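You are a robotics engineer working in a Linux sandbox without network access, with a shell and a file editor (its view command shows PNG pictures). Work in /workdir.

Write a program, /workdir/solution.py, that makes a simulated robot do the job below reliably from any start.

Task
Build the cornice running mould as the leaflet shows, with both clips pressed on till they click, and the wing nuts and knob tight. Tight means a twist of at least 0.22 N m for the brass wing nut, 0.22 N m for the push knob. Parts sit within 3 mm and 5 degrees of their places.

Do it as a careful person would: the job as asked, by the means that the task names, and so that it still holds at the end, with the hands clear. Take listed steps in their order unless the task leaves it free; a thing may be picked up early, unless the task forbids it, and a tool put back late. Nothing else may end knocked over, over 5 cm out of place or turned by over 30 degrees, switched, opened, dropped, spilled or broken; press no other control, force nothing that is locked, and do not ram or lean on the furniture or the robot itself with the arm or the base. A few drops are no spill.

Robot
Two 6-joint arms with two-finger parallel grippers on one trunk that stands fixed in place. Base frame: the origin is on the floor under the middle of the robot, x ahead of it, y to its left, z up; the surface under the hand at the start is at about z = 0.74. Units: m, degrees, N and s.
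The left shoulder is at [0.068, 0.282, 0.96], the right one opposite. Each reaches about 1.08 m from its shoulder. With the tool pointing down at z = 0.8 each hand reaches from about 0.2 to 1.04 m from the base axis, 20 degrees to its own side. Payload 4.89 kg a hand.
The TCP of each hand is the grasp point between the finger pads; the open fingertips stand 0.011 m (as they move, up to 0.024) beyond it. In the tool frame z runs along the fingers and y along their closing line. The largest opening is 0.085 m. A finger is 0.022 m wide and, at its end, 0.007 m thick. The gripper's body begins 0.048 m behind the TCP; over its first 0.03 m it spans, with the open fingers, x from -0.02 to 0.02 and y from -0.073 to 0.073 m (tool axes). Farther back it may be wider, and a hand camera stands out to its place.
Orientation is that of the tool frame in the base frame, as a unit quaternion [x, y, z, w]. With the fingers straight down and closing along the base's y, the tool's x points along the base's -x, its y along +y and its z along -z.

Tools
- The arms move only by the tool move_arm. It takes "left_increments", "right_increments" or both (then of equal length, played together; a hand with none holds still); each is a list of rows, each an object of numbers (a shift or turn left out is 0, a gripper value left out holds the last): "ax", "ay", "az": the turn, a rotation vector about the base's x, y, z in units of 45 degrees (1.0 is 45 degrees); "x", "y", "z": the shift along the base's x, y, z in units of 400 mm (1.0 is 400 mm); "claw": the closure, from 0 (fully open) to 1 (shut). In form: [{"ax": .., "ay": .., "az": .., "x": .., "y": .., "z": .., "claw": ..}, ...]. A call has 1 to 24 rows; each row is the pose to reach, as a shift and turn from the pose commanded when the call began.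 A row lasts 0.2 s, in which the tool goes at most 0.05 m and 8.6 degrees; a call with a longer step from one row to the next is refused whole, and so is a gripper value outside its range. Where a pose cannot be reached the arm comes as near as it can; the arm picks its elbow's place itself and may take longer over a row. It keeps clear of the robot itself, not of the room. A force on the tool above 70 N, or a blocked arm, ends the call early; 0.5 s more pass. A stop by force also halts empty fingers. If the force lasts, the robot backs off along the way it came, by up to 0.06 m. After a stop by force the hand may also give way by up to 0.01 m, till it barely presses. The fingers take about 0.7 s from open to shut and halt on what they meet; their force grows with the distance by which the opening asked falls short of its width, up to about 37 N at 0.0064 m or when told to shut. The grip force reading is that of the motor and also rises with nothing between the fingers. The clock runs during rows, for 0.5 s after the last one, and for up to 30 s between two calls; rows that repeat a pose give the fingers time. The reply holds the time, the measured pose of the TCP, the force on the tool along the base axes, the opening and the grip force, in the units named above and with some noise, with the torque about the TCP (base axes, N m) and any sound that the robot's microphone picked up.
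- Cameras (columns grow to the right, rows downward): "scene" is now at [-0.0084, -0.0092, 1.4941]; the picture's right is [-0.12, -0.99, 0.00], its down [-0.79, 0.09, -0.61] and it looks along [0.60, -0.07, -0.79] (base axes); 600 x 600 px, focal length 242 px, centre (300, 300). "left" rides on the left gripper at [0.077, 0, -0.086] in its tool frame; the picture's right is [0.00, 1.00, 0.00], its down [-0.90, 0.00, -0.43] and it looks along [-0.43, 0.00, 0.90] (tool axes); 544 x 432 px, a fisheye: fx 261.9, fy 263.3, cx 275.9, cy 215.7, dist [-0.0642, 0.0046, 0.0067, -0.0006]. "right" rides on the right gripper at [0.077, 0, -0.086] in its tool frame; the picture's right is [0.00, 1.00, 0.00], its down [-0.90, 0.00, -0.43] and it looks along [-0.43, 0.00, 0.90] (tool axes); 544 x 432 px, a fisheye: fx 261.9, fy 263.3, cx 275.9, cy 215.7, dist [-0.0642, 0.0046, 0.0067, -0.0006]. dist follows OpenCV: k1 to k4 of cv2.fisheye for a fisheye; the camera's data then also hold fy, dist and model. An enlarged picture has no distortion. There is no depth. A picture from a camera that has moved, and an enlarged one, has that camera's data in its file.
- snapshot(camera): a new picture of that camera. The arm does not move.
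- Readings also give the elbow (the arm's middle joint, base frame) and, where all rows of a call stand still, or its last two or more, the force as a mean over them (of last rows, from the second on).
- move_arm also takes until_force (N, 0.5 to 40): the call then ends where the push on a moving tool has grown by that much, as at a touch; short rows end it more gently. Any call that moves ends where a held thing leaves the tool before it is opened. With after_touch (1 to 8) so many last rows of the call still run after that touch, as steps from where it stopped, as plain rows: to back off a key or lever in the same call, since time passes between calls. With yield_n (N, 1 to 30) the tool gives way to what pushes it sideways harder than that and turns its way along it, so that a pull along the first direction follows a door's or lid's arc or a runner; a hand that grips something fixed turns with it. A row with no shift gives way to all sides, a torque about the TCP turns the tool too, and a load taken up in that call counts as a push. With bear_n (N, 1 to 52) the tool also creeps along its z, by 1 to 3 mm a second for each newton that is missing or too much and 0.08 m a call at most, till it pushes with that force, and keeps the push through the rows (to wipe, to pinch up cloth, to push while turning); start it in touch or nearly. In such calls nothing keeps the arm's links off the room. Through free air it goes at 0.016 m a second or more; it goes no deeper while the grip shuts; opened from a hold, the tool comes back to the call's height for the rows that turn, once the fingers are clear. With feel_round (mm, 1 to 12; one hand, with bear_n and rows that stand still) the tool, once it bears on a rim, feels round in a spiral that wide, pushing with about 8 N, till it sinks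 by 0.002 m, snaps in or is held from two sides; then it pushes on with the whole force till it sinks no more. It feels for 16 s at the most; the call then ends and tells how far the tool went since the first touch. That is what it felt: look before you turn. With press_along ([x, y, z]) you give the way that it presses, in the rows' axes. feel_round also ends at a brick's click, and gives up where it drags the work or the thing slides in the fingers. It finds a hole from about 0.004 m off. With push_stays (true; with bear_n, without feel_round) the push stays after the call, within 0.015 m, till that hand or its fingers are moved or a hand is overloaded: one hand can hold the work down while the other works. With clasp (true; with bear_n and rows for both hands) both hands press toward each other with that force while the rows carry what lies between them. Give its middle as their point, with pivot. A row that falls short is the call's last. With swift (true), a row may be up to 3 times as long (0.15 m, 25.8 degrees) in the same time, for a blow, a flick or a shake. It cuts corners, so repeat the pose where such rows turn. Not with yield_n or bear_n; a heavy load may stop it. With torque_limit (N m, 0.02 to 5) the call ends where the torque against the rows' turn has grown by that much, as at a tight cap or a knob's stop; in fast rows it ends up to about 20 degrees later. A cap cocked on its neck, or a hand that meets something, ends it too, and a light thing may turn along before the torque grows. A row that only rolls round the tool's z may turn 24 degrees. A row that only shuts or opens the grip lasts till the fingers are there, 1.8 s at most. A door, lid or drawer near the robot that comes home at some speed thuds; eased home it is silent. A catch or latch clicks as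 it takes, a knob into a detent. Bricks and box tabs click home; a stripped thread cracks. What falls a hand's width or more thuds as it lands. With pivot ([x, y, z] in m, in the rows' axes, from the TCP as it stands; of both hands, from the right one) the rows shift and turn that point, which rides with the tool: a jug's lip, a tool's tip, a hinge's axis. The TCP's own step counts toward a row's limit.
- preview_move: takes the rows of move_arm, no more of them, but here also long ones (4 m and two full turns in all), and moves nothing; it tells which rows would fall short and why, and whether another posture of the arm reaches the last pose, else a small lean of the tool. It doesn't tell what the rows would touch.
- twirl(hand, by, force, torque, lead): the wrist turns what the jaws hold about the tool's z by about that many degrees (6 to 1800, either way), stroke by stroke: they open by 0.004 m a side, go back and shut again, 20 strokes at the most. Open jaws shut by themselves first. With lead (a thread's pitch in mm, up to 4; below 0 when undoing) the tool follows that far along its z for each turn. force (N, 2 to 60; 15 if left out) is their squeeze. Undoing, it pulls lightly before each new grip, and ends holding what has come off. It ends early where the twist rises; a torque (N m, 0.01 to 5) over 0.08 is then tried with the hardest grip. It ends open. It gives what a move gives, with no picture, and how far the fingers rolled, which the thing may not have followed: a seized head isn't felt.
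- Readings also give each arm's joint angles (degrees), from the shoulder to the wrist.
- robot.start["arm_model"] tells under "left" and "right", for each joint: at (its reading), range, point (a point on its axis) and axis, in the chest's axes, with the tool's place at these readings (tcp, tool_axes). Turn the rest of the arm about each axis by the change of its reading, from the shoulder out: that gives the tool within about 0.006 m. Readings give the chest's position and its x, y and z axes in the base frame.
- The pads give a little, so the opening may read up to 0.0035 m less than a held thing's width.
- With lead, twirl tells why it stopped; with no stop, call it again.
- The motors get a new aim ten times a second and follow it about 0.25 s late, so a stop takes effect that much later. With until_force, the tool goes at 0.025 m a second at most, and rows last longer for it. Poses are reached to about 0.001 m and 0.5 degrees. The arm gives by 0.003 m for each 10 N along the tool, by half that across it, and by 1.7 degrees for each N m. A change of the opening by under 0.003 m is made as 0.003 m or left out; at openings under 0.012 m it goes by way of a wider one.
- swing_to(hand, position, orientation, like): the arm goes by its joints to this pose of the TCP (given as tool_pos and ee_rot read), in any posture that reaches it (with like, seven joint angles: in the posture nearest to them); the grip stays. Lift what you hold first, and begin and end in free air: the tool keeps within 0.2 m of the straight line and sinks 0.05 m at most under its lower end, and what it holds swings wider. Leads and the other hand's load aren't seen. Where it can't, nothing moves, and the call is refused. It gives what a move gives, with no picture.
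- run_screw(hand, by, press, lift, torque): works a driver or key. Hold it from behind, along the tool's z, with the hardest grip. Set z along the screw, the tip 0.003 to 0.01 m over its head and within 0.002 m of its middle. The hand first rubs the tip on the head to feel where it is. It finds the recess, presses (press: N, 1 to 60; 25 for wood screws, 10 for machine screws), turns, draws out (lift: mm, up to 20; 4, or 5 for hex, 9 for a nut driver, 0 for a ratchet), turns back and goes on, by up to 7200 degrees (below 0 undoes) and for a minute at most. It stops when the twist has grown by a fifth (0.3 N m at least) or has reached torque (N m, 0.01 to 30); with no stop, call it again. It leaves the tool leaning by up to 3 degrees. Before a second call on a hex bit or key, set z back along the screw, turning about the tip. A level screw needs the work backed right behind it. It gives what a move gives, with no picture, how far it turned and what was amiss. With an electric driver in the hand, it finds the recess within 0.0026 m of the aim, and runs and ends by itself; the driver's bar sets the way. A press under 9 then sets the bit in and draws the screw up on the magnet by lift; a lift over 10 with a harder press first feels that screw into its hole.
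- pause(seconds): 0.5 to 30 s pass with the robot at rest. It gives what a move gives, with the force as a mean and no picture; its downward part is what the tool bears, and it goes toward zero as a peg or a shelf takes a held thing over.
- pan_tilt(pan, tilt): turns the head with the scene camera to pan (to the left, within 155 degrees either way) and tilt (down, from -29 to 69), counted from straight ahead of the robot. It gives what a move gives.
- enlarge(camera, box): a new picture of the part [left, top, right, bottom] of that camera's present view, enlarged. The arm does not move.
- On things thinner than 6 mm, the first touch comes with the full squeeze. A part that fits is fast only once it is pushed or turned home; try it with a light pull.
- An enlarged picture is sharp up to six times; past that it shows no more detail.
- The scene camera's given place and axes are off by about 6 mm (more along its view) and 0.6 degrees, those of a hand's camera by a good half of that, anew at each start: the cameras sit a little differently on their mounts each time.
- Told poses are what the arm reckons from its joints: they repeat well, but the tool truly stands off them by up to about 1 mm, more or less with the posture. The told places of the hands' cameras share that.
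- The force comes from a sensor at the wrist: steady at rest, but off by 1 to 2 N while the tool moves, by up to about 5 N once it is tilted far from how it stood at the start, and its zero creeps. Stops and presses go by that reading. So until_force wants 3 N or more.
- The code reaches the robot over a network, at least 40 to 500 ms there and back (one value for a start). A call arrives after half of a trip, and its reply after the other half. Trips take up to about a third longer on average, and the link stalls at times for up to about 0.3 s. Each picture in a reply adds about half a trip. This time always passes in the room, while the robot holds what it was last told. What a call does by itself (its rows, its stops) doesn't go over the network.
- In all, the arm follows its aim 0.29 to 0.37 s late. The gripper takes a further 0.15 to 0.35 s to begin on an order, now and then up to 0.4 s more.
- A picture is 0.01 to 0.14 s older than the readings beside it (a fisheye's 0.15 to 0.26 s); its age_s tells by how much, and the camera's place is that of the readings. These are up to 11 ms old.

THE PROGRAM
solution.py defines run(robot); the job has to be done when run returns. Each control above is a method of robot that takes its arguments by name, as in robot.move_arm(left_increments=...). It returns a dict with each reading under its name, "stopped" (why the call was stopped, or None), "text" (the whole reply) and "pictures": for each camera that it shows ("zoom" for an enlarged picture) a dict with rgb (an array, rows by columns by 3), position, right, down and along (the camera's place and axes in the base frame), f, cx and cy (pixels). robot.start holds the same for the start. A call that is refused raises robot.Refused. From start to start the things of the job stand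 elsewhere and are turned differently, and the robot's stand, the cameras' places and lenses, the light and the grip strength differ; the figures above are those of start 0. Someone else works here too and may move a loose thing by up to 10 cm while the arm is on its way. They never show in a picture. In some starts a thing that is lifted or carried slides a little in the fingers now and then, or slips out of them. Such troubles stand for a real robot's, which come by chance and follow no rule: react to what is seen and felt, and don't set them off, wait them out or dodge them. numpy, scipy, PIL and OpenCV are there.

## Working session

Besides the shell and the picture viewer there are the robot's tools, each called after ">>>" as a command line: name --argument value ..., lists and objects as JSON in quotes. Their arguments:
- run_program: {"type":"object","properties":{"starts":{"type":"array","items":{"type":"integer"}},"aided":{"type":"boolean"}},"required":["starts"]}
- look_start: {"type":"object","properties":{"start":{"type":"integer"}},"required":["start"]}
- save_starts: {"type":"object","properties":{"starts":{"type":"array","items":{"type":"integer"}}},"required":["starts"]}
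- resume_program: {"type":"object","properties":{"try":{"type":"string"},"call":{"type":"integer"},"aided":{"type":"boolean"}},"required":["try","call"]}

Start 0 reads:
clock: 0.0
left_tool_pos: [0.6158, 0.318, 1.0251]
left_ee_rot: [0.0, 1.0, 0.0, 0.0]
left_wrist_force: [0.0, 0.0, 0.0]
left_moment: [0.0, 0.0, 0.0]
left_opening: 0.0853
left_grip_force: 0.0
left_joint angles: [-3.4, 9.9, 0.0, 96.6, 106.5, 90.0, -3.4]
left_elbow: [0.133, 0.4171, 1.379]
right_tool_pos: [0.6063, -0.259, 1.0129]
right_ee_rot: [0.002, 1.0, 0.001, 0.0]
right_wrist_force: [0.0, 0.0, 0.0]
right_moment: [0.0, 0.0, 0.0]
right_opening: 0.0853
right_grip_force: 0.1
right_joint angles: [2.8, 11.0, 0.0, 97.2, 108.1, 89.9, 3.0]
right_elbow: [0.141, -0.409, 1.3771]
chest position: [0.0, -0.0, 0.9601]
chest axes: [[1.0, -0.0002, 0.0], [0.0002, 1.0, 0.0], [0.0, 0.0, 1.0]]
head pan, tilt: [-6.7, 52.6]
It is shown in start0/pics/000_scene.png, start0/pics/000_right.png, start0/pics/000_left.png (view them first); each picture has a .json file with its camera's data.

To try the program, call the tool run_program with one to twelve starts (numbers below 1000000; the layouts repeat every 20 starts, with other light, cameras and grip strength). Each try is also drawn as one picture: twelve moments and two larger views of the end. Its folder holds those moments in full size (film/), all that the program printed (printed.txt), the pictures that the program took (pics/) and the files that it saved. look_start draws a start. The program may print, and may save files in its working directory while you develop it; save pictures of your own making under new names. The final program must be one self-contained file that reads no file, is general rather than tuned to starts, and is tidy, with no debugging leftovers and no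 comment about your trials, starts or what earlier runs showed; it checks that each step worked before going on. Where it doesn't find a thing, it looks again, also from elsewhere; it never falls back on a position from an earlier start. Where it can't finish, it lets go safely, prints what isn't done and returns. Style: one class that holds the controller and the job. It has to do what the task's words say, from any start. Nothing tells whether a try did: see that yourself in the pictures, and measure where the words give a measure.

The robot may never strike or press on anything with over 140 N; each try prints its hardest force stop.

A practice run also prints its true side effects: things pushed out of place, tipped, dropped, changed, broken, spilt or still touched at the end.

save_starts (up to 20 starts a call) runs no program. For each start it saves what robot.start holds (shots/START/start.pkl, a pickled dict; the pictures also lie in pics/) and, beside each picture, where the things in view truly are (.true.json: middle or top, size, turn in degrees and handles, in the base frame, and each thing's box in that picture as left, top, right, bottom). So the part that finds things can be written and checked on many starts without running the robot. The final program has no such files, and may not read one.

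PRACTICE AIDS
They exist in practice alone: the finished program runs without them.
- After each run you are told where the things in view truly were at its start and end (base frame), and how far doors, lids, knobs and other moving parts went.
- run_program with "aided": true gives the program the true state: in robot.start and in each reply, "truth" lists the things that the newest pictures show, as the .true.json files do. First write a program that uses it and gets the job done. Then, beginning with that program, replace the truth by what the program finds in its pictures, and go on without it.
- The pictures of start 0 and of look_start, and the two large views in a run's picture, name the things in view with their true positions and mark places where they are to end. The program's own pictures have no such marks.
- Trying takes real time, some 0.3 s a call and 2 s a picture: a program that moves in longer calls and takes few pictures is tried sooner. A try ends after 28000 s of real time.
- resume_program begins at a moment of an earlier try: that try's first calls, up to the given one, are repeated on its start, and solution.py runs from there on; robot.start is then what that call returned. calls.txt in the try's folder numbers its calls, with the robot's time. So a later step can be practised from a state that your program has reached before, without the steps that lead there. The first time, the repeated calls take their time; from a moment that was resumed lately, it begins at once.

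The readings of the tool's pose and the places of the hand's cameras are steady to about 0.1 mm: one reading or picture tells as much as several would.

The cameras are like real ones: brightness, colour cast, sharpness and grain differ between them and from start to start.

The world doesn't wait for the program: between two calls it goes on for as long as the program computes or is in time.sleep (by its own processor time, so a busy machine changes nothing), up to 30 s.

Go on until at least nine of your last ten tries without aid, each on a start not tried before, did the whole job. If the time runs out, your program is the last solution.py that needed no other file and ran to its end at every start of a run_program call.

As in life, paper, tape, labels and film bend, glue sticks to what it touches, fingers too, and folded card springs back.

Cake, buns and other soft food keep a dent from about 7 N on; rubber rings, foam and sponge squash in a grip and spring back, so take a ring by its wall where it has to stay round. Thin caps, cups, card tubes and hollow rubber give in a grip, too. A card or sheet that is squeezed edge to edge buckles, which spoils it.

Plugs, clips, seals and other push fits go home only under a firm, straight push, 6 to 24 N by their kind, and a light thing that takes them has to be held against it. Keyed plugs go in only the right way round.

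```bash
cd /workdir; ls -laR . | head -50; cat start0/pics/*.json
```

```text
.:
total 16
drwxr-xr-x  4 agent agent 4096 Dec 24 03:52 .
drwxr-xr-x 22 root  root  4096 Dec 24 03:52 ..
drwxr-xr-x  2 agent agent 4096 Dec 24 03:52 pics
drwxr-xr-x  3 agent agent 4096 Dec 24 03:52 start0

./pics:
total 8
drwxr-xr-x 2 agent agent 4096 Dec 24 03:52 .
drwxr-xr-x 4 agent agent 4096 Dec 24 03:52 ..

./start0:
total 12
drwxr-xr-x 3 agent agent 4096 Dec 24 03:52 .
drwxr-xr-x 4 agent agent 4096 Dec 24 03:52 ..
drwxr-xr-x 2 agent agent 4096 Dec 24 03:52 pics

./start0/pics:
total 1096
drwxr-xr-x 2 agent agent   4096 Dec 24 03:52 .
drwxr-xr-x 3 agent agent   4096 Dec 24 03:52 ..
-rw-r--r-- 1 agent agent    273 Jan  1  1970 000_left.json
-rw-r--r-- 1 agent agent 299297 Jan  1  1970 000_left.png
-rw-r--r-- 1 agent agent    274 Jan  1  1970 000_right.json
-rw-r--r-- 1 agent agent 360380 Jan  1  1970 000_right.png
-rw-r--r-- 1 agent agent    200 Jan  1  1970 000_scene.json
-rw-r--r-- 1 agent agent 437371 Jan  1  1970 000_scene.png
{"position": [0.5389, 0.3186, 1.1112], "right": [0.0003, 1.0, -0.0016], "down": [0.9026, 0.0004, 0.4304], "along": [0.4304, -0.0015, -0.9026], "f": 261.9, "cx": 275.9, "cy": 215.7, "fy": 263.3, "dist": [-0.0642, 0.0046, 0.0067, -0.0006], "model": "fisheye", "age_s": 0.238}{"position": [0.529, -0.2585, 1.0996], "right": [0.0034, 1.0, -0.0003], "down": [0.9031, -0.0029, 0.4292], "along": [0.4292, -0.0017, -0.9032], "f": 261.9, "cx": 275.9, "cy": 215.7, "fy": 263.3, "dist": [-0.0642, 0.0046, 0.0067, -0.0006], "model": "fisheye", "age_s": 0.217}{"position": [-0.0084, -0.0092, 1.4941], "right": [-0.1177, -0.9931, 0.0], "down": [-0.7884, 0.0934, -0.608], "along": [0.6038, -0.0715, -0.7939], "f": 241.9, "cx": 300.0, "cy": 300.0, "age_s": 0.051}
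```

View /workdir/start0/pics/000_scene.png

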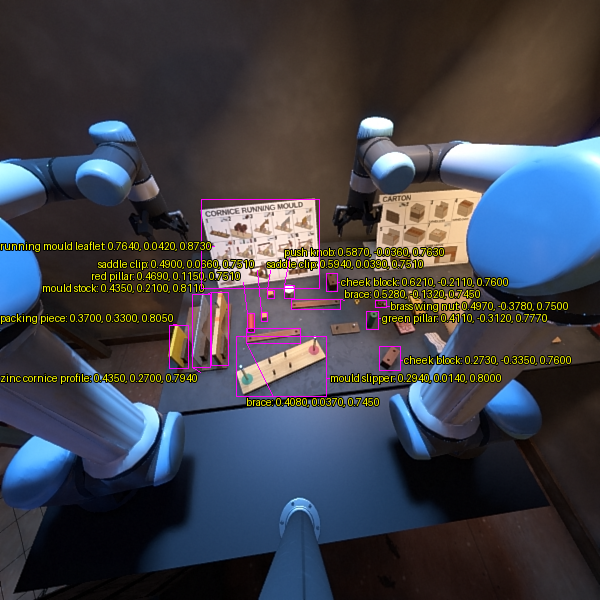

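View /workdir/start0/pics/000_right.png

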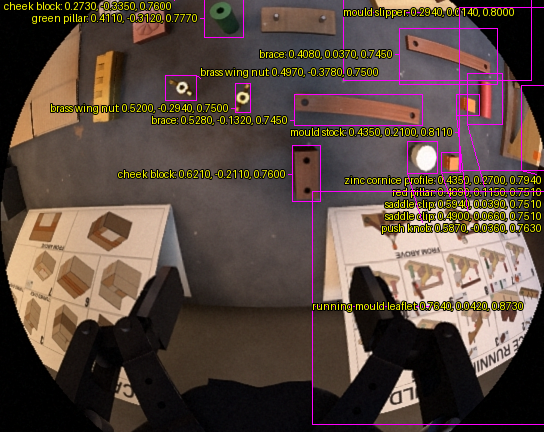

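View /workdir/start0/pics/000_left.png

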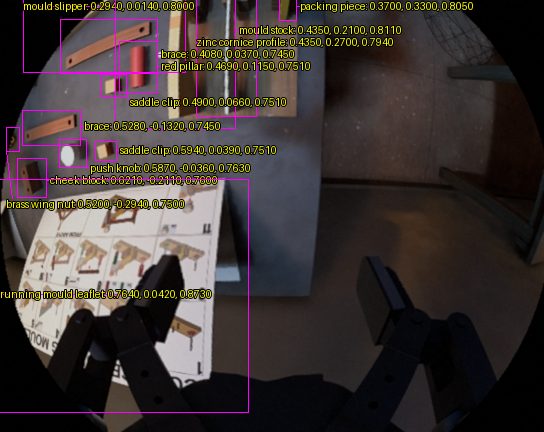

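```bash
cd /workdir; cat > solution.py <<'EOF'
def run(robot):
    print({k:v for k,v in robot.start.items() if k!='pictures'})
    for box in ([195,190,325,300],[200,205,245,250],[235,205,280,250],[275,200,320,245],[205,235,250,280],[240,235,285,280],[275,230,320,275],[210,255,255,300],[245,255,290,300],[280,250,325,295],[160,280,260,380],[230,310,340,420],[240,260,340,360],[320,270,430,380]):
        r=robot.enlarge(camera='scene',box=box)
    print(r['text'])
EOF
nproc; free -g; python3 -c "import cv2,scipy,numpy;print(cv2.__version__,scipy.__version__,numpy.__version__)"; pip list 2>/dev/null
```

```text
2
               total        used        free      shared  buff/cache   available
Mem:               3           0           3           0           0           3
Swap:              0           0           0
4.12.0 1.16.1 2.3.5
```

>>> run_program --starts '[0]' --aided true

```text
start 0: the program ran to its end; ended at 7 s after 14 calls; force stops 0; side effects: none; picture: runs/001_start0/film.png
truly, at the start (base frame, m): mould slipper middle [0.294, 0.014, 0.8], turned 108.0 degrees; cheek block middle [0.273, -0.335, 0.76], turned 43.0 degrees; cheek block middle [0.621, -0.211, 0.76], turned -87.0 degrees; mould stock middle [0.435, 0.21, 0.811], turned -90.0 degrees; zinc cornice profile middle [0.435, 0.27, 0.794], turned -90.0 degrees; packing piece middle [0.37, 0.33, 0.805], turned -90.0 degrees; red pillar middle [0.469, 0.115, 0.751], turned -89.0 degrees; brace middle [0.528, -0.132, 0.745], turned -91.0 degrees; green pillar middle [0.411, -0.312, 0.777], turned 41.0 degrees; brace middle [0.408, 0.037, 0.745], turned -87.0 degrees; saddle clip middle [0.594, 0.039, 0.751], turned -83.0 degrees; saddle clip middle [0.49,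 0.066, 0.751], turned -89.0 degrees; brass wing nut middle [0.52, -0.294, 0.75], turned -23.0 degrees; brass wing nut middle [0.497, -0.378, 0.75], turned -128.0 degrees; push knob middle [0.587, -0.036, 0.763], turned 154.0 degrees; running mould leaflet middle [0.764, 0.042, 0.873], turned -87.0 degrees
truly, at the end (base frame, m): mould slipper middle [0.294, 0.014, 0.8], turned 108.0 degrees; cheek block middle [0.273, -0.335, 0.76], turned 43.0 degrees; cheek block middle [0.621, -0.211, 0.76], turned -87.0 degrees; mould stock middle [0.435, 0.21, 0.811], turned -90.0 degrees; zinc cornice profile middle [0.435, 0.27, 0.794], turned -90.0 degrees; packing piece middle [0.37, 0.33, 0.805], turned -90.0 degrees; red pillar middle [0.469, 0.115, 0.751], turned -89.0 degrees; brace middle [0.528, -0.132, 0.745], turned -91.0 degrees; green pillar middle [0.411, -0.312, 0.777], turned 41.0 degrees; brace middle [0.408, 0.037, 0.745], turned -87.0 degrees; saddle clip middle [0.594, 0.039, 0.751], turned -83.0 degrees; saddle clip middle [0.49, 0.066, 0.751], turned -89.0 degrees; brass wing nut middle [0.52, -0.294, 0.75], turned -23.0 degrees; brass wing nut middle [0.497, -0.378, 0.75], turned -128.0 degrees; push knob middle [0.587, -0.036, 0.763], turned 154.0 degrees; running mould leaflet middle [0.764, 0.042, 0.873], turned -87.0 degrees
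 0.815]}, {'name': 'brace', 'centre': [0.408, 0.037, 0.745], 'size': [0.189, 0.024, 0.01], 'yaw': -87.0, 'tilt': 0, 'foot_top_z': [0.74, 0.75]}, {'name': 'saddle clip', 'centre': [0.594, 0.039, 0.751], 'size': [0.021, 0.022, 0.022], 'yaw': -83.0, 'tilt': 0, 'foot_top_z': [0.74, 0.762]}, {'name': 'saddle clip', 'centre': [0.49, 0.066, 0.751], 'size': [0.021, 0.022, 0.022], 'yaw': -89.0, 'tilt': 0, 'foot_top_z': [0.74, 0.762]}, {'name': 'brass wing nut', 'centre': [0.52, -0.294, 0.75], 'size': [0.042, 0.016, 0.02], 'yaw': -23.0, 'tilt': 0, 'foot_top_z': [0.74, 0.76]}, {'name': 'brass wing nut', 'centre': [0.497, -0.378, 0.75], 'size': [0.042, 0.016, 0.02], 'yaw': -128.0, 'tilt': 0, 'foot_top_z': [0.74, 0.76]}, {'name': 'push knob', 'centre': [0.587, -0.036, 0.763], 'size': [0.038, 0.038, 0.047], 'yaw': 154.0, 'tilt': 0, 'foot_top_z': [0.74, 0.787]}, {'name': 'running mould leaflet', 'centre': [0.764, 0.042, 0.873], 'size': [0.42, 0.193, 0.265], 'yaw': -87.0, 'tilt': 0, 'foot_top_z': [0.74, 1.005]}], 'arm_model': {'left': {'at': [-3.36, 9.88, 0.0, 96.64, 106.54, 89.99, -3.36], 'range': [[-170.0, 170.0], [-95.0, 112.0], [0.0, 0.0], [2.0, 164.0], [-66.0, 273.0], [-170.0, 170.0], [-175.0, 175.0]], 'point': [[0.06, 0.42, 0.0], [0.0681, 0.2822, 0.0], [0.0681, 0.2822, 0.0], [0.1332, 0.4173, 0.4187], [0.5084, 0.4393, 0.3072], [0.5158, 0.3125, 0.3072], [0.6157, 0.3184, 0.2073]], 'axis': [[0.0, 0.0, -1.0], [-0.0586, 0.9983, 0.0], [0.0, 0.0, 0.0], [-0.0586, 0.9983, 0.0], [0.0586, -0.9983, 0.0], [0.9983, 0.0586, 0.0003], [-0.0003, 0.0002, 1.0]], 'slides': [False, False, False, False, False, False, False], 'tcp': [0.6157, 0.3183, 0.0652], 'tool_axes': [[-1.0, 0.0, -0.0003], [0.0, 1.0, -0.0002], [0.0003, -0.0002, -1.0]]}, 'right': {'at': [2.79, 11.0, 0.0, 97.15, 108.11, 89.94, 2.98], 'range':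 [[-170.0, 170.0], [-95.0, 112.0], [0.0, 0.0], [2.0, 164.0], [-66.0, 273.0], [-170.0, 170.0], [-175.0, 175.0]], 'point': [[0.06, -0.42, 0.0], [0.0533, -0.2822, 0.0], [0.0533, -0.2822, 0.0], [0.1407, -0.4091, 0.4172], [0.5127, -0.3909, 0.2951], [0.5065, -0.2641, 0.2951], [0.6063, -0.2591, 0.195]], 'axis': [[0.0, 0.0, 1.0], [-0.0487, 0.9988, 0.0], [0.0, 0.0, 0.0], [-0.0487, 0.9988, 0.0], [0.0487, -0.9988, 0.0], [-0.9988, -0.0487, 0.0008], [-0.0008, 0.001, -1.0]], 'slides': [False, False, False, False, False, False, False], 'tcp': [0.6062, -0.259, 0.0529], 'tool_axes': [[-1.0, 0.0033, 0.0009], [0.0033, 1.0, 0.001], [-0.0008, 0.001, -1.0]]}}}
5.46 times; it has an f, cx and cy of its own
```

>>> save_starts --starts '[0,1,2,3,4,5,6,7,8,9,10,11,12,13,14,15,16,17,18,19]'

```text
shots/0: start.pkl, pics/000_scene.true.json, pics/000_right.true.json, pics/000_left.true.json
shots/1: start.pkl, pics/000_scene.true.json, pics/000_right.true.json, pics/000_left.true.json
shots/2: start.pkl, pics/000_scene.true.json, pics/000_right.true.json, pics/000_left.true.json
shots/3: start.pkl, pics/000_scene.true.json, pics/000_right.true.json, pics/000_left.true.json
shots/4: start.pkl, pics/000_scene.true.json, pics/000_right.true.json, pics/000_left.true.json
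shots/5: start.pkl, pics/000_scene.true.json, pics/000_right.true.json, pics/000_left.true.json
shots/6: start.pkl, pics/000_scene.true.json, pics/000_right.true.json, pics/000_left.true.json
shots/7: start.pkl, pics/000_scene.true.json, pics/000_right.true.json, pics/000_left.true.json
shots/8: start.pkl, pics/000_scene.true.json, pics/000_right.true.json, pics/000_left.true.json
shots/9: start.pkl, pics/000_scene.true.json, pics/000_right.true.json, pics/000_left.true.json
shots/10: start.pkl, pics/000_scene.true.json, pics/000_right.true.json, pics/000_left.true.json
shots/11: start.pkl, pics/000_scene.true.json, pics/000_right.true.json, pics/000_left.true.json
shots/12: start.pkl, pics/000_scene.true.json, pics/000_right.true.json, pics/000_left.true.json
shots/13: start.pkl, pics/000_scene.true.json, pics/000_right.true.json, pics/000_left.true.json
shots/14: start.pkl, pics/000_scene.true.json, pics/000_right.true.json, pics/000_left.true.json
shots/15: start.pkl, pics/000_scene.true.json, pics/000_right.true.json, pics/000_left.true.json
shots/16: start.pkl, pics/000_scene.true.json, pics/000_right.true.json, pics/000_left.true.json
shots/17: start.pkl, pics/000_scene.true.json, pics/000_right.true.json, pics/000_left.true.json
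shots/18: start.pkl, pics/000_scene.true.json, pics/000_right.true.json, pics/000_left.true.json
shots/19: start.pkl, pics/000_scene.true.json, pics/000_right.true.json, pics/000_left.true.json
```

```bash
cd /workdir; ls -R runs/001_start0; cat runs/001_start0/printed.txt | head -c 9000; cat runs/001_start0/calls.txt; cat shots/0/pics/000_scene.true.json
```

```text
runs/001_start0:
calls.txt
film
film.png
pics
printed.txt
solution.py

runs/001_start0/film:
00_0s.png
01_0s.png
02_0s.png
03_5s.png
04_5s.png
05_5s.png
06_5s.png
07_5s.png
08_5s.png
09_7s.png
10_7s.png
11_7s.png

runs/001_start0/pics:
000_left.json
000_left.png
000_right.json
000_right.png
000_scene.json
000_scene.png
001_zoom.json
001_zoom.png
002_zoom.json
002_zoom.png
003_zoom.json
003_zoom.png
004_zoom.json
004_zoom.png
005_zoom.json
005_zoom.png
006_zoom.json
006_zoom.png
007_zoom.json
007_zoom.png
008_zoom.json
008_zoom.png
009_zoom.json
009_zoom.png
010_zoom.json
010_zoom.png
011_zoom.json
011_zoom.png
013_zoom.json
013_zoom.png
014_zoom.json
014_zoom.png
015_zoom.json
015_zoom.png
{'stopped': None, 'text': 'clock: 0.0\nleft_tool_pos: [0.6158, 0.318, 1.0251]\nleft_ee_rot: [0.0, 1.0, 0.0, 0.0]\nleft_wrist_force: [0.0, 0.0, 0.0]\nleft_moment: [0.0, 0.0, 0.0]\nleft_opening: 0.0853\nleft_grip_force: 0.0\nleft_joint angles: [-3.4, 9.9, 0.0, 96.6, 106.5, 90.0, -3.4]\nleft_elbow: [0.133, 0.4171, 1.379]\nright_tool_pos: [0.6063, -0.259, 1.0129]\nright_ee_rot: [0.002, 1.0, 0.001, 0.0]\nright_wrist_force: [0.0, 0.0, 0.0]\nright_moment: [0.0, 0.0, 0.0]\nright_opening: 0.0853\nright_grip_force: 0.1\nright_joint angles: [2.8, 11.0, 0.0, 97.2, 108.1, 89.9, 3.0]\nright_elbow: [0.141, -0.409, 1.3771]\nchest position: [0.0, -0.0, 0.9601]\nchest axes: [[1.0, -0.0002, 0.0], [0.0002, 1.0, 0.0], [0.0, 0.0, 1.0]]\nhead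 pan, tilt: [-6.7, 52.6]', 'clock': 0.0, 'left_tool_pos': [0.6158, 0.318, 1.0251], 'left_ee_rot': [0.0, 1.0, 0.0, 0.0], 'left_wrist_force': [0.0, 0.0, 0.0], 'left_moment': [0.0, 0.0, 0.0], 'left_opening': 0.0853, 'left_grip_force': 0.0, 'left_joint angles': [-3.4, 9.9, 0.0, 96.6, 106.5, 90.0, -3.4], 'left_elbow': [0.133, 0.4171, 1.379], 'right_tool_pos': [0.6063, -0.259, 1.0129], 'right_ee_rot': [0.002, 1.0, 0.001, 0.0], 'right_wrist_force': [0.0, 0.0, 0.0], 'right_moment': [0.0, 0.0, 0.0], 'right_opening': 0.0853, 'right_grip_force': 0.1, 'right_joint angles': [2.8, 11.0, 0.0, 97.2, 108.1, 89.9, 3.0], 'right_elbow': [0.141, -0.409, 1.3771], 'chest position': [0.0, -0.0, 0.9601], 'chest axes': [[1.0, -0.0002, 0.0], [0.0002, 1.0, 0.0], [0.0, 0.0, 1.0]], 'head pan, tilt': [-6.7, 52.6], 'truth': [{'name': 'mould slipper', 'centre': [0.294, 0.014, 0.8], 'size': [0.28, 0.075, 0.121], 'yaw': 108.0, 'tilt': 0, 'foot_top_z': [0.74, 0.861]}, {'name': 'cheek block', 'centre': [0.273, -0.335, 0.76], 'size': [0.03, 0.064, 0.04], 'yaw': 43.0, 'tilt': 0, 'foot_top_z': [0.74, 0.78]}, {'name': 'cheek block', 'centre': [0.621, -0.211, 0.76], 'size': [0.03, 0.064, 0.04], 'yaw': -87.0, 'tilt': 0, 'foot_top_z': [0.74, 0.78]}, {'name': 'mould stock', 'centre': [0.435, 0.21, 0.811], 'size': [0.012, 0.24, 0.119], 'yaw': -90.0, 'tilt': 0, 'foot_top_z': [0.752, 0.871]}, {'name': 'zinc cornice profile', 'centre': [0.435, 0.27, 0.794], 'size': [0.002, 0.24, 0.085], 'yaw': -90.0, 'tilt': 0, 'foot_top_z': [0.752, 0.837]}, {'name': 'packing piece', 'centre': [0.37, 0.33, 0.805], 'size': [0.008, 0.104, 0.09], 'yaw': -90.0, 'tilt': 0, 'foot_top_z': [0.76, 0.85]}, {'name': 'red pillar', 'centre': [0.469, 0.115, 0.751], 'size': [0.024, 0.024, 0.065], 'yaw': -89.0, 'tilt': 90, 'foot_top_z': [0.735, 0.767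]}, {'name': 'brace', 'centre': [0.528, -0.132, 0.745], 'size': [0.189, 0.024, 0.01], 'yaw': -91.0, 'tilt': 0, 'foot_top_z': [0.74, 0.75]}, {'name': 'green pillar', 'centre': [0.411, -0.312, 0.777], 'size': [0.024, 0.024, 0.075], 'yaw': 41.0, 'tilt': 0, 'foot_top_z': [0.74, 0.815]}, {'name': 'brace', 'centre': [0.408, 0.037, 0.745], 'size': [0.189, 0.024, 0.01], 'yaw': -87.0, 'tilt': 0, 'foot_top_z': [0.74, 0.75]}, {'name': 'saddle clip', 'centre': [0.594, 0.039, 0.751], 'size': [0.021, 0.022, 0.022], 'yaw': -83.0, 'tilt': 0, 'foot_top_z': [0.74, 0.762]}, {'name': 'saddle clip', 'centre': [0.49, 0.066, 0.751], 'size': [0.021, 0.022, 0.022], 'yaw': -89.0, 'tilt': 0, 'foot_top_z': [0.74, 0.762]}, {'name': 'brass wing nut', 'centre': [0.52, -0.294, 0.75], 'size': [0.042, 0.016, 0.02], 'yaw': -23.0, 'tilt': 0, 'foot_top_z': [0.74, 0.76]}, {'name': 'brass wing nut', 'centre': [0.497, -0.378, 0.75], 'size': [0.042, 0.016, 0.02], 'yaw': -128.0, 'tilt': 0, 'foot_top_z': [0.74, 0.76]}, {'name': 'push knob', 'centre': [0.587, -0.036, 0.763], 'size': [0.038, 0.038, 0.047], 'yaw': 154.0, 'tilt': 0, 'foot_top_z': [0.74, 0.787]}, {'name': 'running mould leaflet', 'centre': [0.764, 0.042, 0.873], 'size': [0.42, 0.193, 0.265], 'yaw': -87.0, 'tilt': 0, 'foot_top_z': [0.74, 1.005]}], 'arm_model': {'left': {'at': [-3.36, 9.88, 0.0, 96.64, 106.54, 89.99, -3.36], 'range': [[-170.0, 170.0], [-95.0, 112.0], [0.0, 0.0], [2.0, 164.0], [-66.0, 273.0], [-170.0, 170.0], [-175.0, 175.0]], 'point': [[0.06, 0.42, 0.0], [0.0681, 0.2822, 0.0], [0.0681, 0.2822, 0.0], [0.1332, 0.4173, 0.4187], [0.5084, 0.4393, 0.3072], [0.5158, 0.3125, 0.3072], [0.6157, 0.3184, 0.2073]], 'axis': [[0.0, 0.0, -1.0], [-0.0586, 0.9983, 0.0], [0.0, 0.0, 0.0], [-0.0586, 0.9983, 0.0], [0.0586, -0.9983, 0.0], [0.9983, 0.0586, 0.0003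], [-0.0003, 0.0002, 1.0]], 'slides': [False, False, False, False, False, False, False], 'tcp': [0.6157, 0.3183, 0.0652], 'tool_axes': [[-1.0, 0.0, -0.0003], [0.0, 1.0, -0.0002], [0.0003, -0.0002, -1.0]]}, 'right': {'at': [2.79, 11.0, 0.0, 97.15, 108.11, 89.94, 2.98], 'range': [[-170.0, 170.0], [-95.0, 112.0], [0.0, 0.0], [2.0, 164.0], [-66.0, 273.0], [-170.0, 170.0], [-175.0, 175.0]], 'point': [[0.06, -0.42, 0.0], [0.0533, -0.2822, 0.0], [0.0533, -0.2822, 0.0], [0.1407, -0.4091, 0.4172], [0.5127, -0.3909, 0.2951], [0.5065, -0.2641, 0.2951], [0.6063, -0.2591, 0.195]], 'axis': [[0.0, 0.0, 1.0], [-0.0487, 0.9988, 0.0], [0.0, 0.0, 0.0], [-0.0487, 0.9988, 0.0], [0.0487, -0.9988, 0.0], [-0.9988, -0.0487, 0.0008], [-0.0008, 0.001, -1.0]], 'slides': [False, False, False, False, False, False, False], 'tcp': [0.6062, -0.259, 0.0529], 'tool_axes': [[-1.0, 0.0033, 0.0009], [0.0033, 1.0, 0.001], [-0.0008, 0.001, -1.0]]}}}
5.46 times; it has an f, cx and cy of its own
1 0.2 s enlarge
2 0.7 s enlarge
3 1.1 s enlarge
4 1.7 s enlarge
5 2.2 s enlarge
6 2.6 s enlarge
7 3.1 s enlarge
8 3.6 s enlarge
9 4.1 s enlarge
10 4.5 s enlarge
11 5.0 s enlarge
12 5.5 s enlarge
13 6.0 s enlarge
14 6.5 s enlarge
{"time_s": 0.0, "things": [{"name": "mould slipper", "centre": [0.294, 0.014, 0.8], "size": [0.28, 0.075, 0.121], "yaw": 108.0, "tilt": 0, "foot_top_z": [0.74, 0.861], "box": [236, 336, 326, 396]}, {"name": "cheek block", "centre": [0.273, -0.335, 0.76], "size": [0.03, 0.064, 0.04], "yaw": 43.0, "tilt": 0, "foot_top_z": [0.74, 0.78], "box": [379, 346, 400, 370]}, {"name": "cheek block", "centre": [0.621, -0.211, 0.76], "size": [0.03, 0.064, 0.04], "yaw": -87.0, "tilt": 0, "foot_top_z": [0.74, 0.78], "box": [326, 273, 337, 291]}, {"name": "mould stock", "centre": [0.435, 0.21, 0.811], "size": [0.012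, 0.24, 0.119], "yaw": -90.0, "tilt": 0, "foot_top_z": [0.752, 0.871], "box": [211, 292, 228, 365]}, {"name": "zinc cornice profile", "centre": [0.435, 0.27, 0.794], "size": [0.002, 0.24, 0.085], "yaw": -90.0, "tilt": 0, "foot_top_z": [0.752, 0.837], "box": [192, 294, 210, 367]}, {"name": "packing piece", "centre": [0.37, 0.33, 0.805], "size": [0.008, 0.104, 0.09], "yaw": -90.0, "tilt": 0, "foot_top_z": [0.76, 0.85], "box": [169, 325, 188, 368]}, {"name": "red pillar", "centre": [0.469, 0.115, 0.751], "size": [0.024, 0.024, 0.065], "yaw": -89.0, "tilt": 90, "foot_top_z": [0.735, 0.767], "box": [247, 313, 254, 332]}, {"name": "brace", "centre": [0.528, -0.132, 0.745], "size": [0.189, 0.024, 0.01], "yaw": -91.0, "tilt": 0, "foot_top_z": [0.74, 0.75], "box": [291, 299, 340, 309]}, {"name": "green pillar", "centre": [0.411, -0.312, 0.777], "size": [0.024, 0.024, 0.075], "yaw": 41.0, "tilt": 0, "foot_top_z": [0.74, 0.815], "box": [366, 311, 378, 329]}, {"name": "brace", "centre": [0.408, 0.037, 0.745], "size": [0.189, 0.024, 0.01], "yaw": -87.0, "tilt": 0, "foot_top_z": [0.74, 0.75], "box": [246, 328, 300, 343]}, {"name": "saddle clip", "centre": [0.594, 0.039, 0.751], "size": [0.021, 0.022, 0.022], "yaw": -83.0, "tilt": 0, "foot_top_z": [0.74, 0.762], "box": [267, 290, 274, 298]}, {"name": "saddle clip", "centre": [0.49, 0.066, 0.751], "size": [0.021, 0.022, 0.022], "yaw": -89.0, "tilt": 0, "foot_top_z": [0.74, 0.762], "box": [261, 312, 267, 321]}, {"name": "brass wing nut", "centre": [0.52, -0.294, 0.75], "size": [0.042, 0.016, 0.02], "yaw": -23.0, "tilt": 0, "foot_top_z": [0.74, 0.76]}, {"name": "brass wing nut", "centre": [0.497, -0.378, 0.75], "size": [0.042, 0.016, 0.02], "yaw": -128.0, "tilt": 0, "foot_top_z": [0.74, 0.76], "box": [375, 300, 386, 307]}, {"name": "push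 knob", "centre": [0.587, -0.036, 0.763], "size": [0.038, 0.038, 0.047], "yaw": 154.0, "tilt": 0, "foot_top_z": [0.74, 0.787], "box": [284, 285, 294, 298]}, {"name": "running mould leaflet", "centre": [0.764, 0.042, 0.873], "size": [0.42, 0.193, 0.265], "yaw": -87.0, "tilt": 0, "foot_top_z": [0.74, 1.005], "box": [201, 199, 319, 288]}]}
```

View /workdir/runs/001_start0/pics/001_zoom.png

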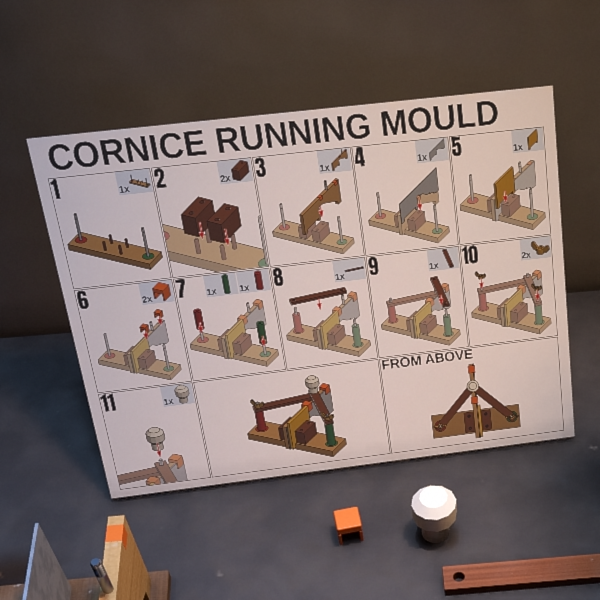

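View /workdir/runs/001_start0/film.png

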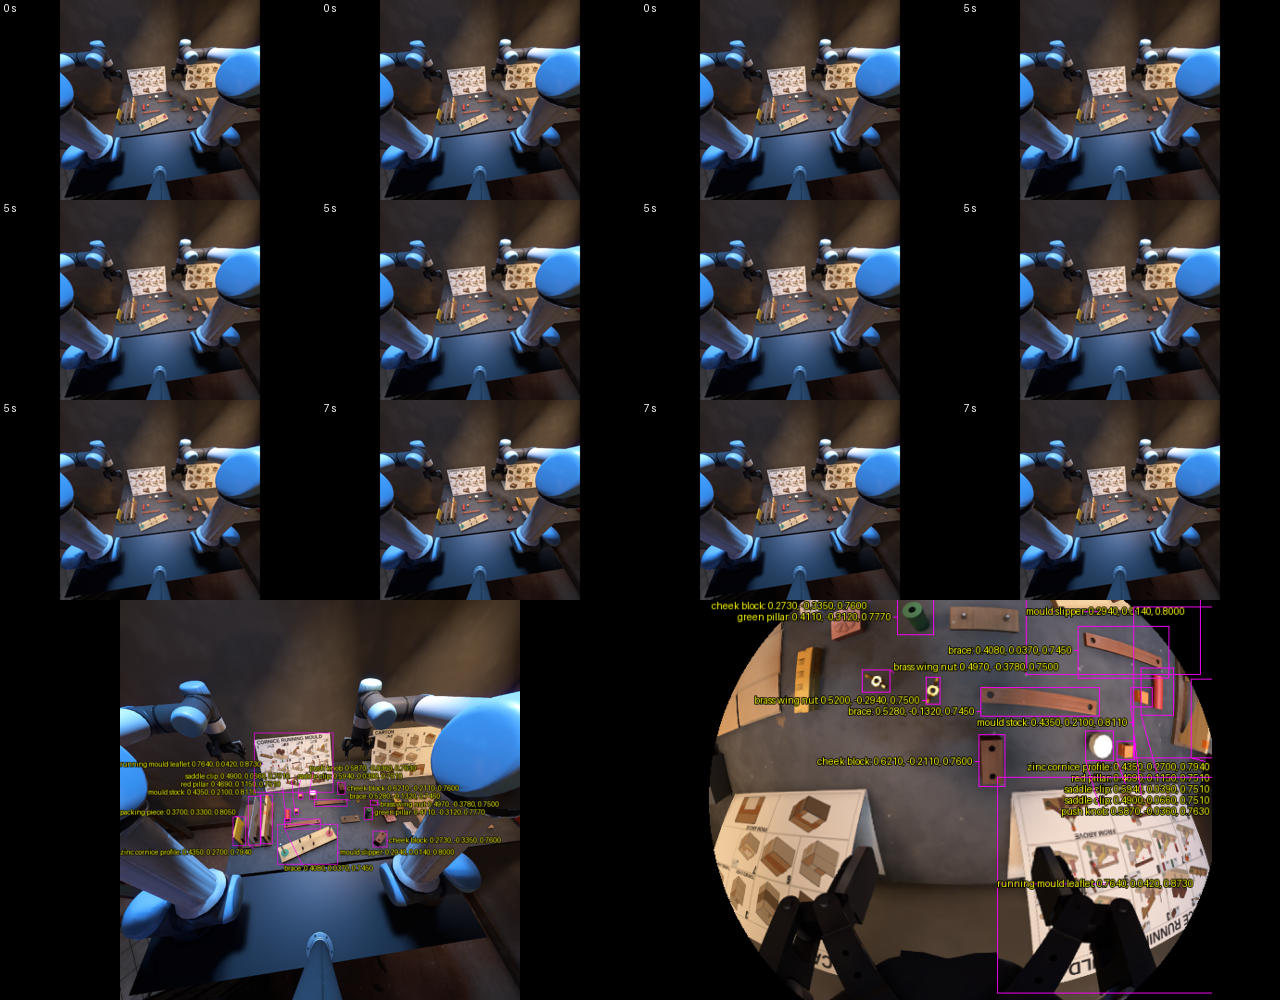

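View /workdir/runs/001_start0/pics/002_zoom.png

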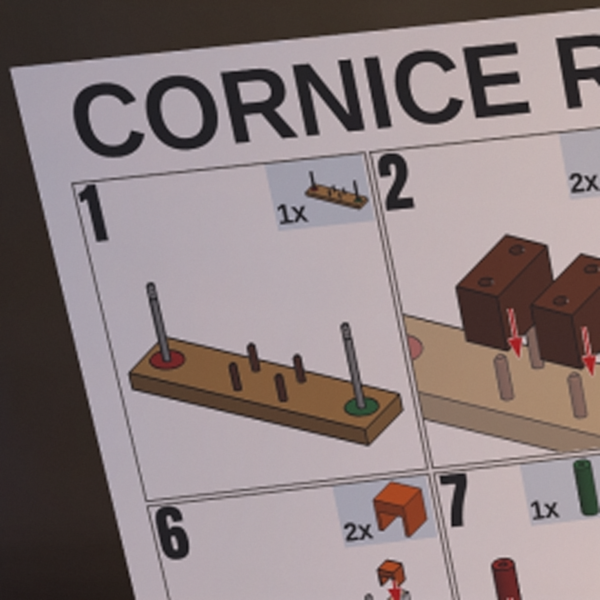

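```bash
cd /workdir; mkdir -p tmp; cat > tools.py <<'EOF'
import cv2, numpy as np, json, pickle, glob, sys
def montage(ims, cols, out, size=None):
    ims=[cv2.imread(i) if isinstance(i,str) else i for i in ims]
    if size: ims=[cv2.resize(i,size,interpolation=cv2.INTER_CUBIC) for i in ims]
    h=max(i.shape[0] for i in ims); w=max(i.shape[1] for i in ims)
    rows=(len(ims)+cols-1)//cols
    M=np.zeros((rows*h,cols*w,3),np.uint8)
    for k,i in enumerate(ims):
        M[k//cols*h:k//cols*h+i.shape[0],k%cols*w:k%cols*w+i.shape[1]]=i
    cv2.imwrite(out,M)
if __name__=='__main__':
    montage(sys.argv[3:],int(sys.argv[2]),sys.argv[1])
EOF
python3 tools.py tmp/a.png 2 runs/001_start0/pics/01[1-5]_zoom.png
python3 - <<'EOF'
import json,cv2,pickle
from tools import *
for s in range(20):
    t=json.load(open(f'shots/{s}/pics/000_scene.true.json'))['things']
    ab={'mould slipper':'SL','cheek block':'ch','mould stock':'ST','zinc cornice profile':'ZN','packing piece':'PK','red pillar':'red','green pillar':'grn','brace':'br','saddle clip':'cl','brass wing nut':'wn','push knob':'kn','running mould leaflet':'LF'}
    print(s,t[0]['foot_top_z'][0],' '.join(f"{ab.get(x['name'],x['name'])}({x['centre'][0]*100:.0f},{x['centre'][1]*100:.0f},{x['yaw']:.0f}{',T%d'%x['tilt'] if x['tilt'] else ''})" for x in t))
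from collections import Counter
c=Counter()
for s in range(20):
    for x in json.load(open(f'shots/{s}/pics/000_scene.true.json'))['things']:
        c[(x['name'],tuple(x['size']),x['tilt'])]+=1
for k in sorted(c): print(k,c[k])
EOF
```

```text
0 0.74 SL(29,1,108) ch(27,-34,43) ch(62,-21,-87) ST(44,21,-90) ZN(44,27,-90) PK(37,33,-90) red(47,12,-89,T90) br(53,-13,-91) grn(41,-31,41) br(41,4,-87) cl(59,4,-83) cl(49,7,-89) wn(52,-29,-23) wn(50,-38,-128) kn(59,-4,154) LF(76,4,-87)
1 0.74 SL(39,-1,82) ch(28,6,-156) ch(27,-10,145) ST(44,21,-90) ZN(44,27,-90) PK(37,33,-90) red(52,14,74) br(54,-3,80) grn(46,-40,46) br(58,-33,1) cl(58,15,-7) cl(26,19,-47) wn(39,-36,61) wn(24,-29,-15) kn(59,-38,92) LF(72,3,-92)
2 0.74 SL(34,8,93) ch(28,-14,32) ch(33,-28,-37) ST(44,26,-90) ZN(44,32,-90) PK(37,38,-90) red(41,-1,-42,T67) br(46,-9,95) grn(58,-18,-59) br(54,-6,-76) cl(49,10,-93) cl(24,18,58) wn(53,-24,-46) wn(25,-38,69) kn(41,-27,140) LF(73,11,-80)
3 0.74 SL(29,12,-104) ch(46,20,-121) ch(47,-33,71) ST(44,31,-90) ZN(44,37,-90) PK(37,43,-90) red(55,-4,168) br(46,-17,79) grn(58,-24,167) br(57,-19,-121) cl(61,19,-68) cl(52,12,-152) wn(31,-14,91) wn(46,9,143) kn(30,-27,-159) LF(77,9,-91)
4 0.74 SL(36,5,-92) ch(25,-12,-90) ch(29,-26,79) ST(44,26,-90) ZN(44,32,-90) PK(37,38,-90) red(41,-24,-149) br(47,-9,-89) grn(59,4,128) br(58,-9,-102) cl(53,11,82) cl(53,4,-116) wn(27,6,178) wn(23,-2,116) kn(36,-19,113) LF(74,12,-89)
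5 0.74 SL(36,8,-84) ch(36,-29,-110) ch(50,-2,-90) ST(44,26,-90) ZN(44,32,-90) PK(37,38,-90) red(29,-10,172) br(56,15,-141) grn(62,11,176) br(58,-26,-89) cl(46,2,-131) cl(23,12,38) wn(27,-34,143) wn(48,-26,-26) kn(26,-1,-87) LF(76,2,-93)
6 0.74 SL(44,20,4) ch(25,-23,38) ch(54,-17,-12) ST(44,36,-90) ZN(44,42,-90) PK(37,48,-90) red(32,-7,-102) br(49,0,-98) grn(23,7,-99) br(55,-2,-95) cl(23,34,83) cl(38,2,-156) wn(31,4,122) wn(56,-25,44) kn(33,-14,96) LF(70,13,-90)
7 0.74 SL(36,6,-90) ch(26,-7,115) ch(26,12,23) ST(44,26,-90) ZN(44,32,-90) PK(37,38,-90) red(53,17,-4,T90) br(53,11,-2) grn(50,-21,-156) br(65,-22,9) cl(60,16,-38) cl(48,20,125) wn(57,-12,-76) wn(24,-30,-176) kn(45,-7,-107) carton leaflet(77,-57,-90)
8 0.74 SL(35,2,-94) ch(26,-38,-79) ch(54,-35,26) ST(44,21,-90) ZN(44,27,-90) PK(37,33,-90) red(54,-0,80) br(59,-27,177) grn(23,-6,-145) br(57,-11,-83) cl(27,9,-132) cl(48,0,10) wn(44,-37,26) wn(34,-15,-5) kn(28,-23,-175) LF(74,7,-97)
9 0.74 SL(44,22,-14) ch(24,15,151) ch(36,8,49) ST(44,36,-90) ZN(44,42,-90) PK(37,48,-90) red(56,-10,-78) br(49,0,-87) grn(24,-8,-179) br(56,-5,-85) cl(28,6,130) cl(28,33,-102) wn(46,-29,162) wn(52,-25,-87) kn(49,-17,-10) LF(73,19,-99)
10 0.74 SL(37,7,76) ch(24,10,-148) ch(28,-16,-22) ST(44,26,-90) ZN(44,32,-90) PK(37,38,-90) red(24,-8,-12) br(48,-12,-90) grn(48,-4,-102) br(58,-25,110) cl(56,-2,-13) cl(62,2,158) wn(49,-28,151) wn(48,12,-150) kn(42,-31,-12) carton leaflet(77,-57,-90)
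11 0.74 SL(44,10,-174) ch(27,-34,-122) ch(26,-14,-175) ST(44,26,-90) ZN(44,32,-90) PK(37,38,-90) red(44,0,-94,T90) br(57,-17,-79) grn(34,-31,43) br(48,-9,-98) cl(36,-6,-33) cl(30,21,67) wn(34,0,72) wn(47,-22,-17) kn(53,-32,-95) LF(75,16,-96)
12 0.74 SL(32,2,69) ch(32,-19,-62) ch(55,3,-34) ST(44,21,-90) ZN(44,27,-90) PK(37,33,-90) red(61,-27,125) br(48,-30,80) grn(51,-15,-139) br(58,-13,-103) cl(48,9,50) cl(48,-7,127) wn(24,-18,-134) wn(32,-30,-160) kn(62,-34,78) rosette(38,-43,-84)
13 0.74 SL(47,16,-1) ch(41,6,132) ch(50,0,-38) ST(44,31,-90) ZN(44,37,-90) PK(37,43,-90) red(39,23,177) br(28,14,92) grn(51,7,-88) br(54,-21,118) cl(34,2,93) cl(52,24,-149) wn(29,-10,95) wn(36,-19,70) kn(29,-28,23) LF(75,6,-93)
14 0.74 SL(36,6,-90) ch(25,7,48) ch(33,-27,133) ST(44,26,-90) ZN(44,32,-90) PK(37,38,-90) red(45,-2,1) br(47,-15,-94) grn(43,-7,122,T74) br(55,-26,77) cl(44,7,-128) cl(61,12,90) wn(28,-15,23) wn(60,-11,-128) kn(59,-1,159) LF(75,5,-90)
15 0.74 SL(36,6,-91) ch(46,7,-133) ch(27,-6,-29) ST(44,26,-90) ZN(44,32,-90) PK(37,38,-90) red(43,17,-168) br(48,-13,-91) grn(59,-1,-167) br(53,1,92) cl(27,14,134) cl(48,17,158) wn(50,-27,12) wn(47,-33,109) kn(31,-21,-62) LF(74,10,-90)
16 0.74 SL(31,6,78) ch(60,-12,-175) ch(33,-24,138) ST(44,26,-90) ZN(44,32,-90) PK(37,38,-90) red(52,5,-121) br(49,4,-168) grn(23,-28,64) br(54,-14,-95) cl(53,13,-3) cl(42,14,56) wn(42,-7,39) wn(48,-26,-44) kn(29,-37,62) LF(74,12,-88)
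17 0.74 SL(37,1,-85) ch(50,-1,75) ch(35,-34,-39) ST(44,21,-90) ZN(44,27,-90) PK(37,33,-90) red(52,-31,-79,T90) br(47,-18,-84) grn(27,-9,142) br(56,-19,-85) cl(61,9,-105) cl(60,1,94) wn(50,-33,-2) wn(28,-35,-89) kn(26,-42,178) carton leaflet(77,-62,-90)
18 0.74 SL(37,7,-87) ch(26,-5,-54) ch(48,-35,-21) ST(44,26,-90) ZN(44,32,-90) PK(37,38,-90) red(26,-32,84) br(50,-8,-77) grn(45,-12,-128) br(57,-10,-94) cl(53,5,153) cl(47,12,67) wn(62,-24,-88) wn(33,-29,54) kn(46,6,64) carton leaflet(77,-57,-90)
19 0.74 SL(31,7,-84) ch(43,10,177) ch(23,-14,5) ST(44,26,-90) ZN(44,32,-90) PK(37,38,-90) red(52,-24,-159) br(50,-0,16) grn(57,-19,-31) br(53,-21,-125) cl(58,-10,56) cl(50,19,42) wn(33,-18,2) wn(47,-8,-115) kn(25,-24,29) LF(74,2,-87)
('brace', (0.189, 0.024, 0.01), 0) 40
('brass wing nut', (0.042, 0.016, 0.02), 0) 40
('carton leaflet', (0.42, 0.193, 0.265), 0) 4
('cheek block', (0.03, 0.064, 0.04), 0) 40
('green pillar', (0.024, 0.024, 0.075), 0) 19
('green pillar', (0.024, 0.024, 0.075), 74) 1
('mould slipper', (0.28, 0.075, 0.121), 0) 20
('mould stock', (0.012, 0.24, 0.119), 0) 20
('packing piece', (0.008, 0.104, 0.09), 0) 20
('push knob', (0.038, 0.038, 0.047), 0) 20
('red pillar', (0.024, 0.024, 0.065), 0) 15
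('red pillar', (0.024, 0.024, 0.065), 67) 1
('red pillar', (0.024, 0.024, 0.065), 90) 4
('rosette', (0.052, 0.052, 0.022), 0) 1
('running mould leaflet', (0.42, 0.193, 0.265), 0) 15
('saddle clip', (0.021, 0.022, 0.022), 0) 40
('zinc cornice profile', (0.002, 0.24, 0.085), 0) 20
```

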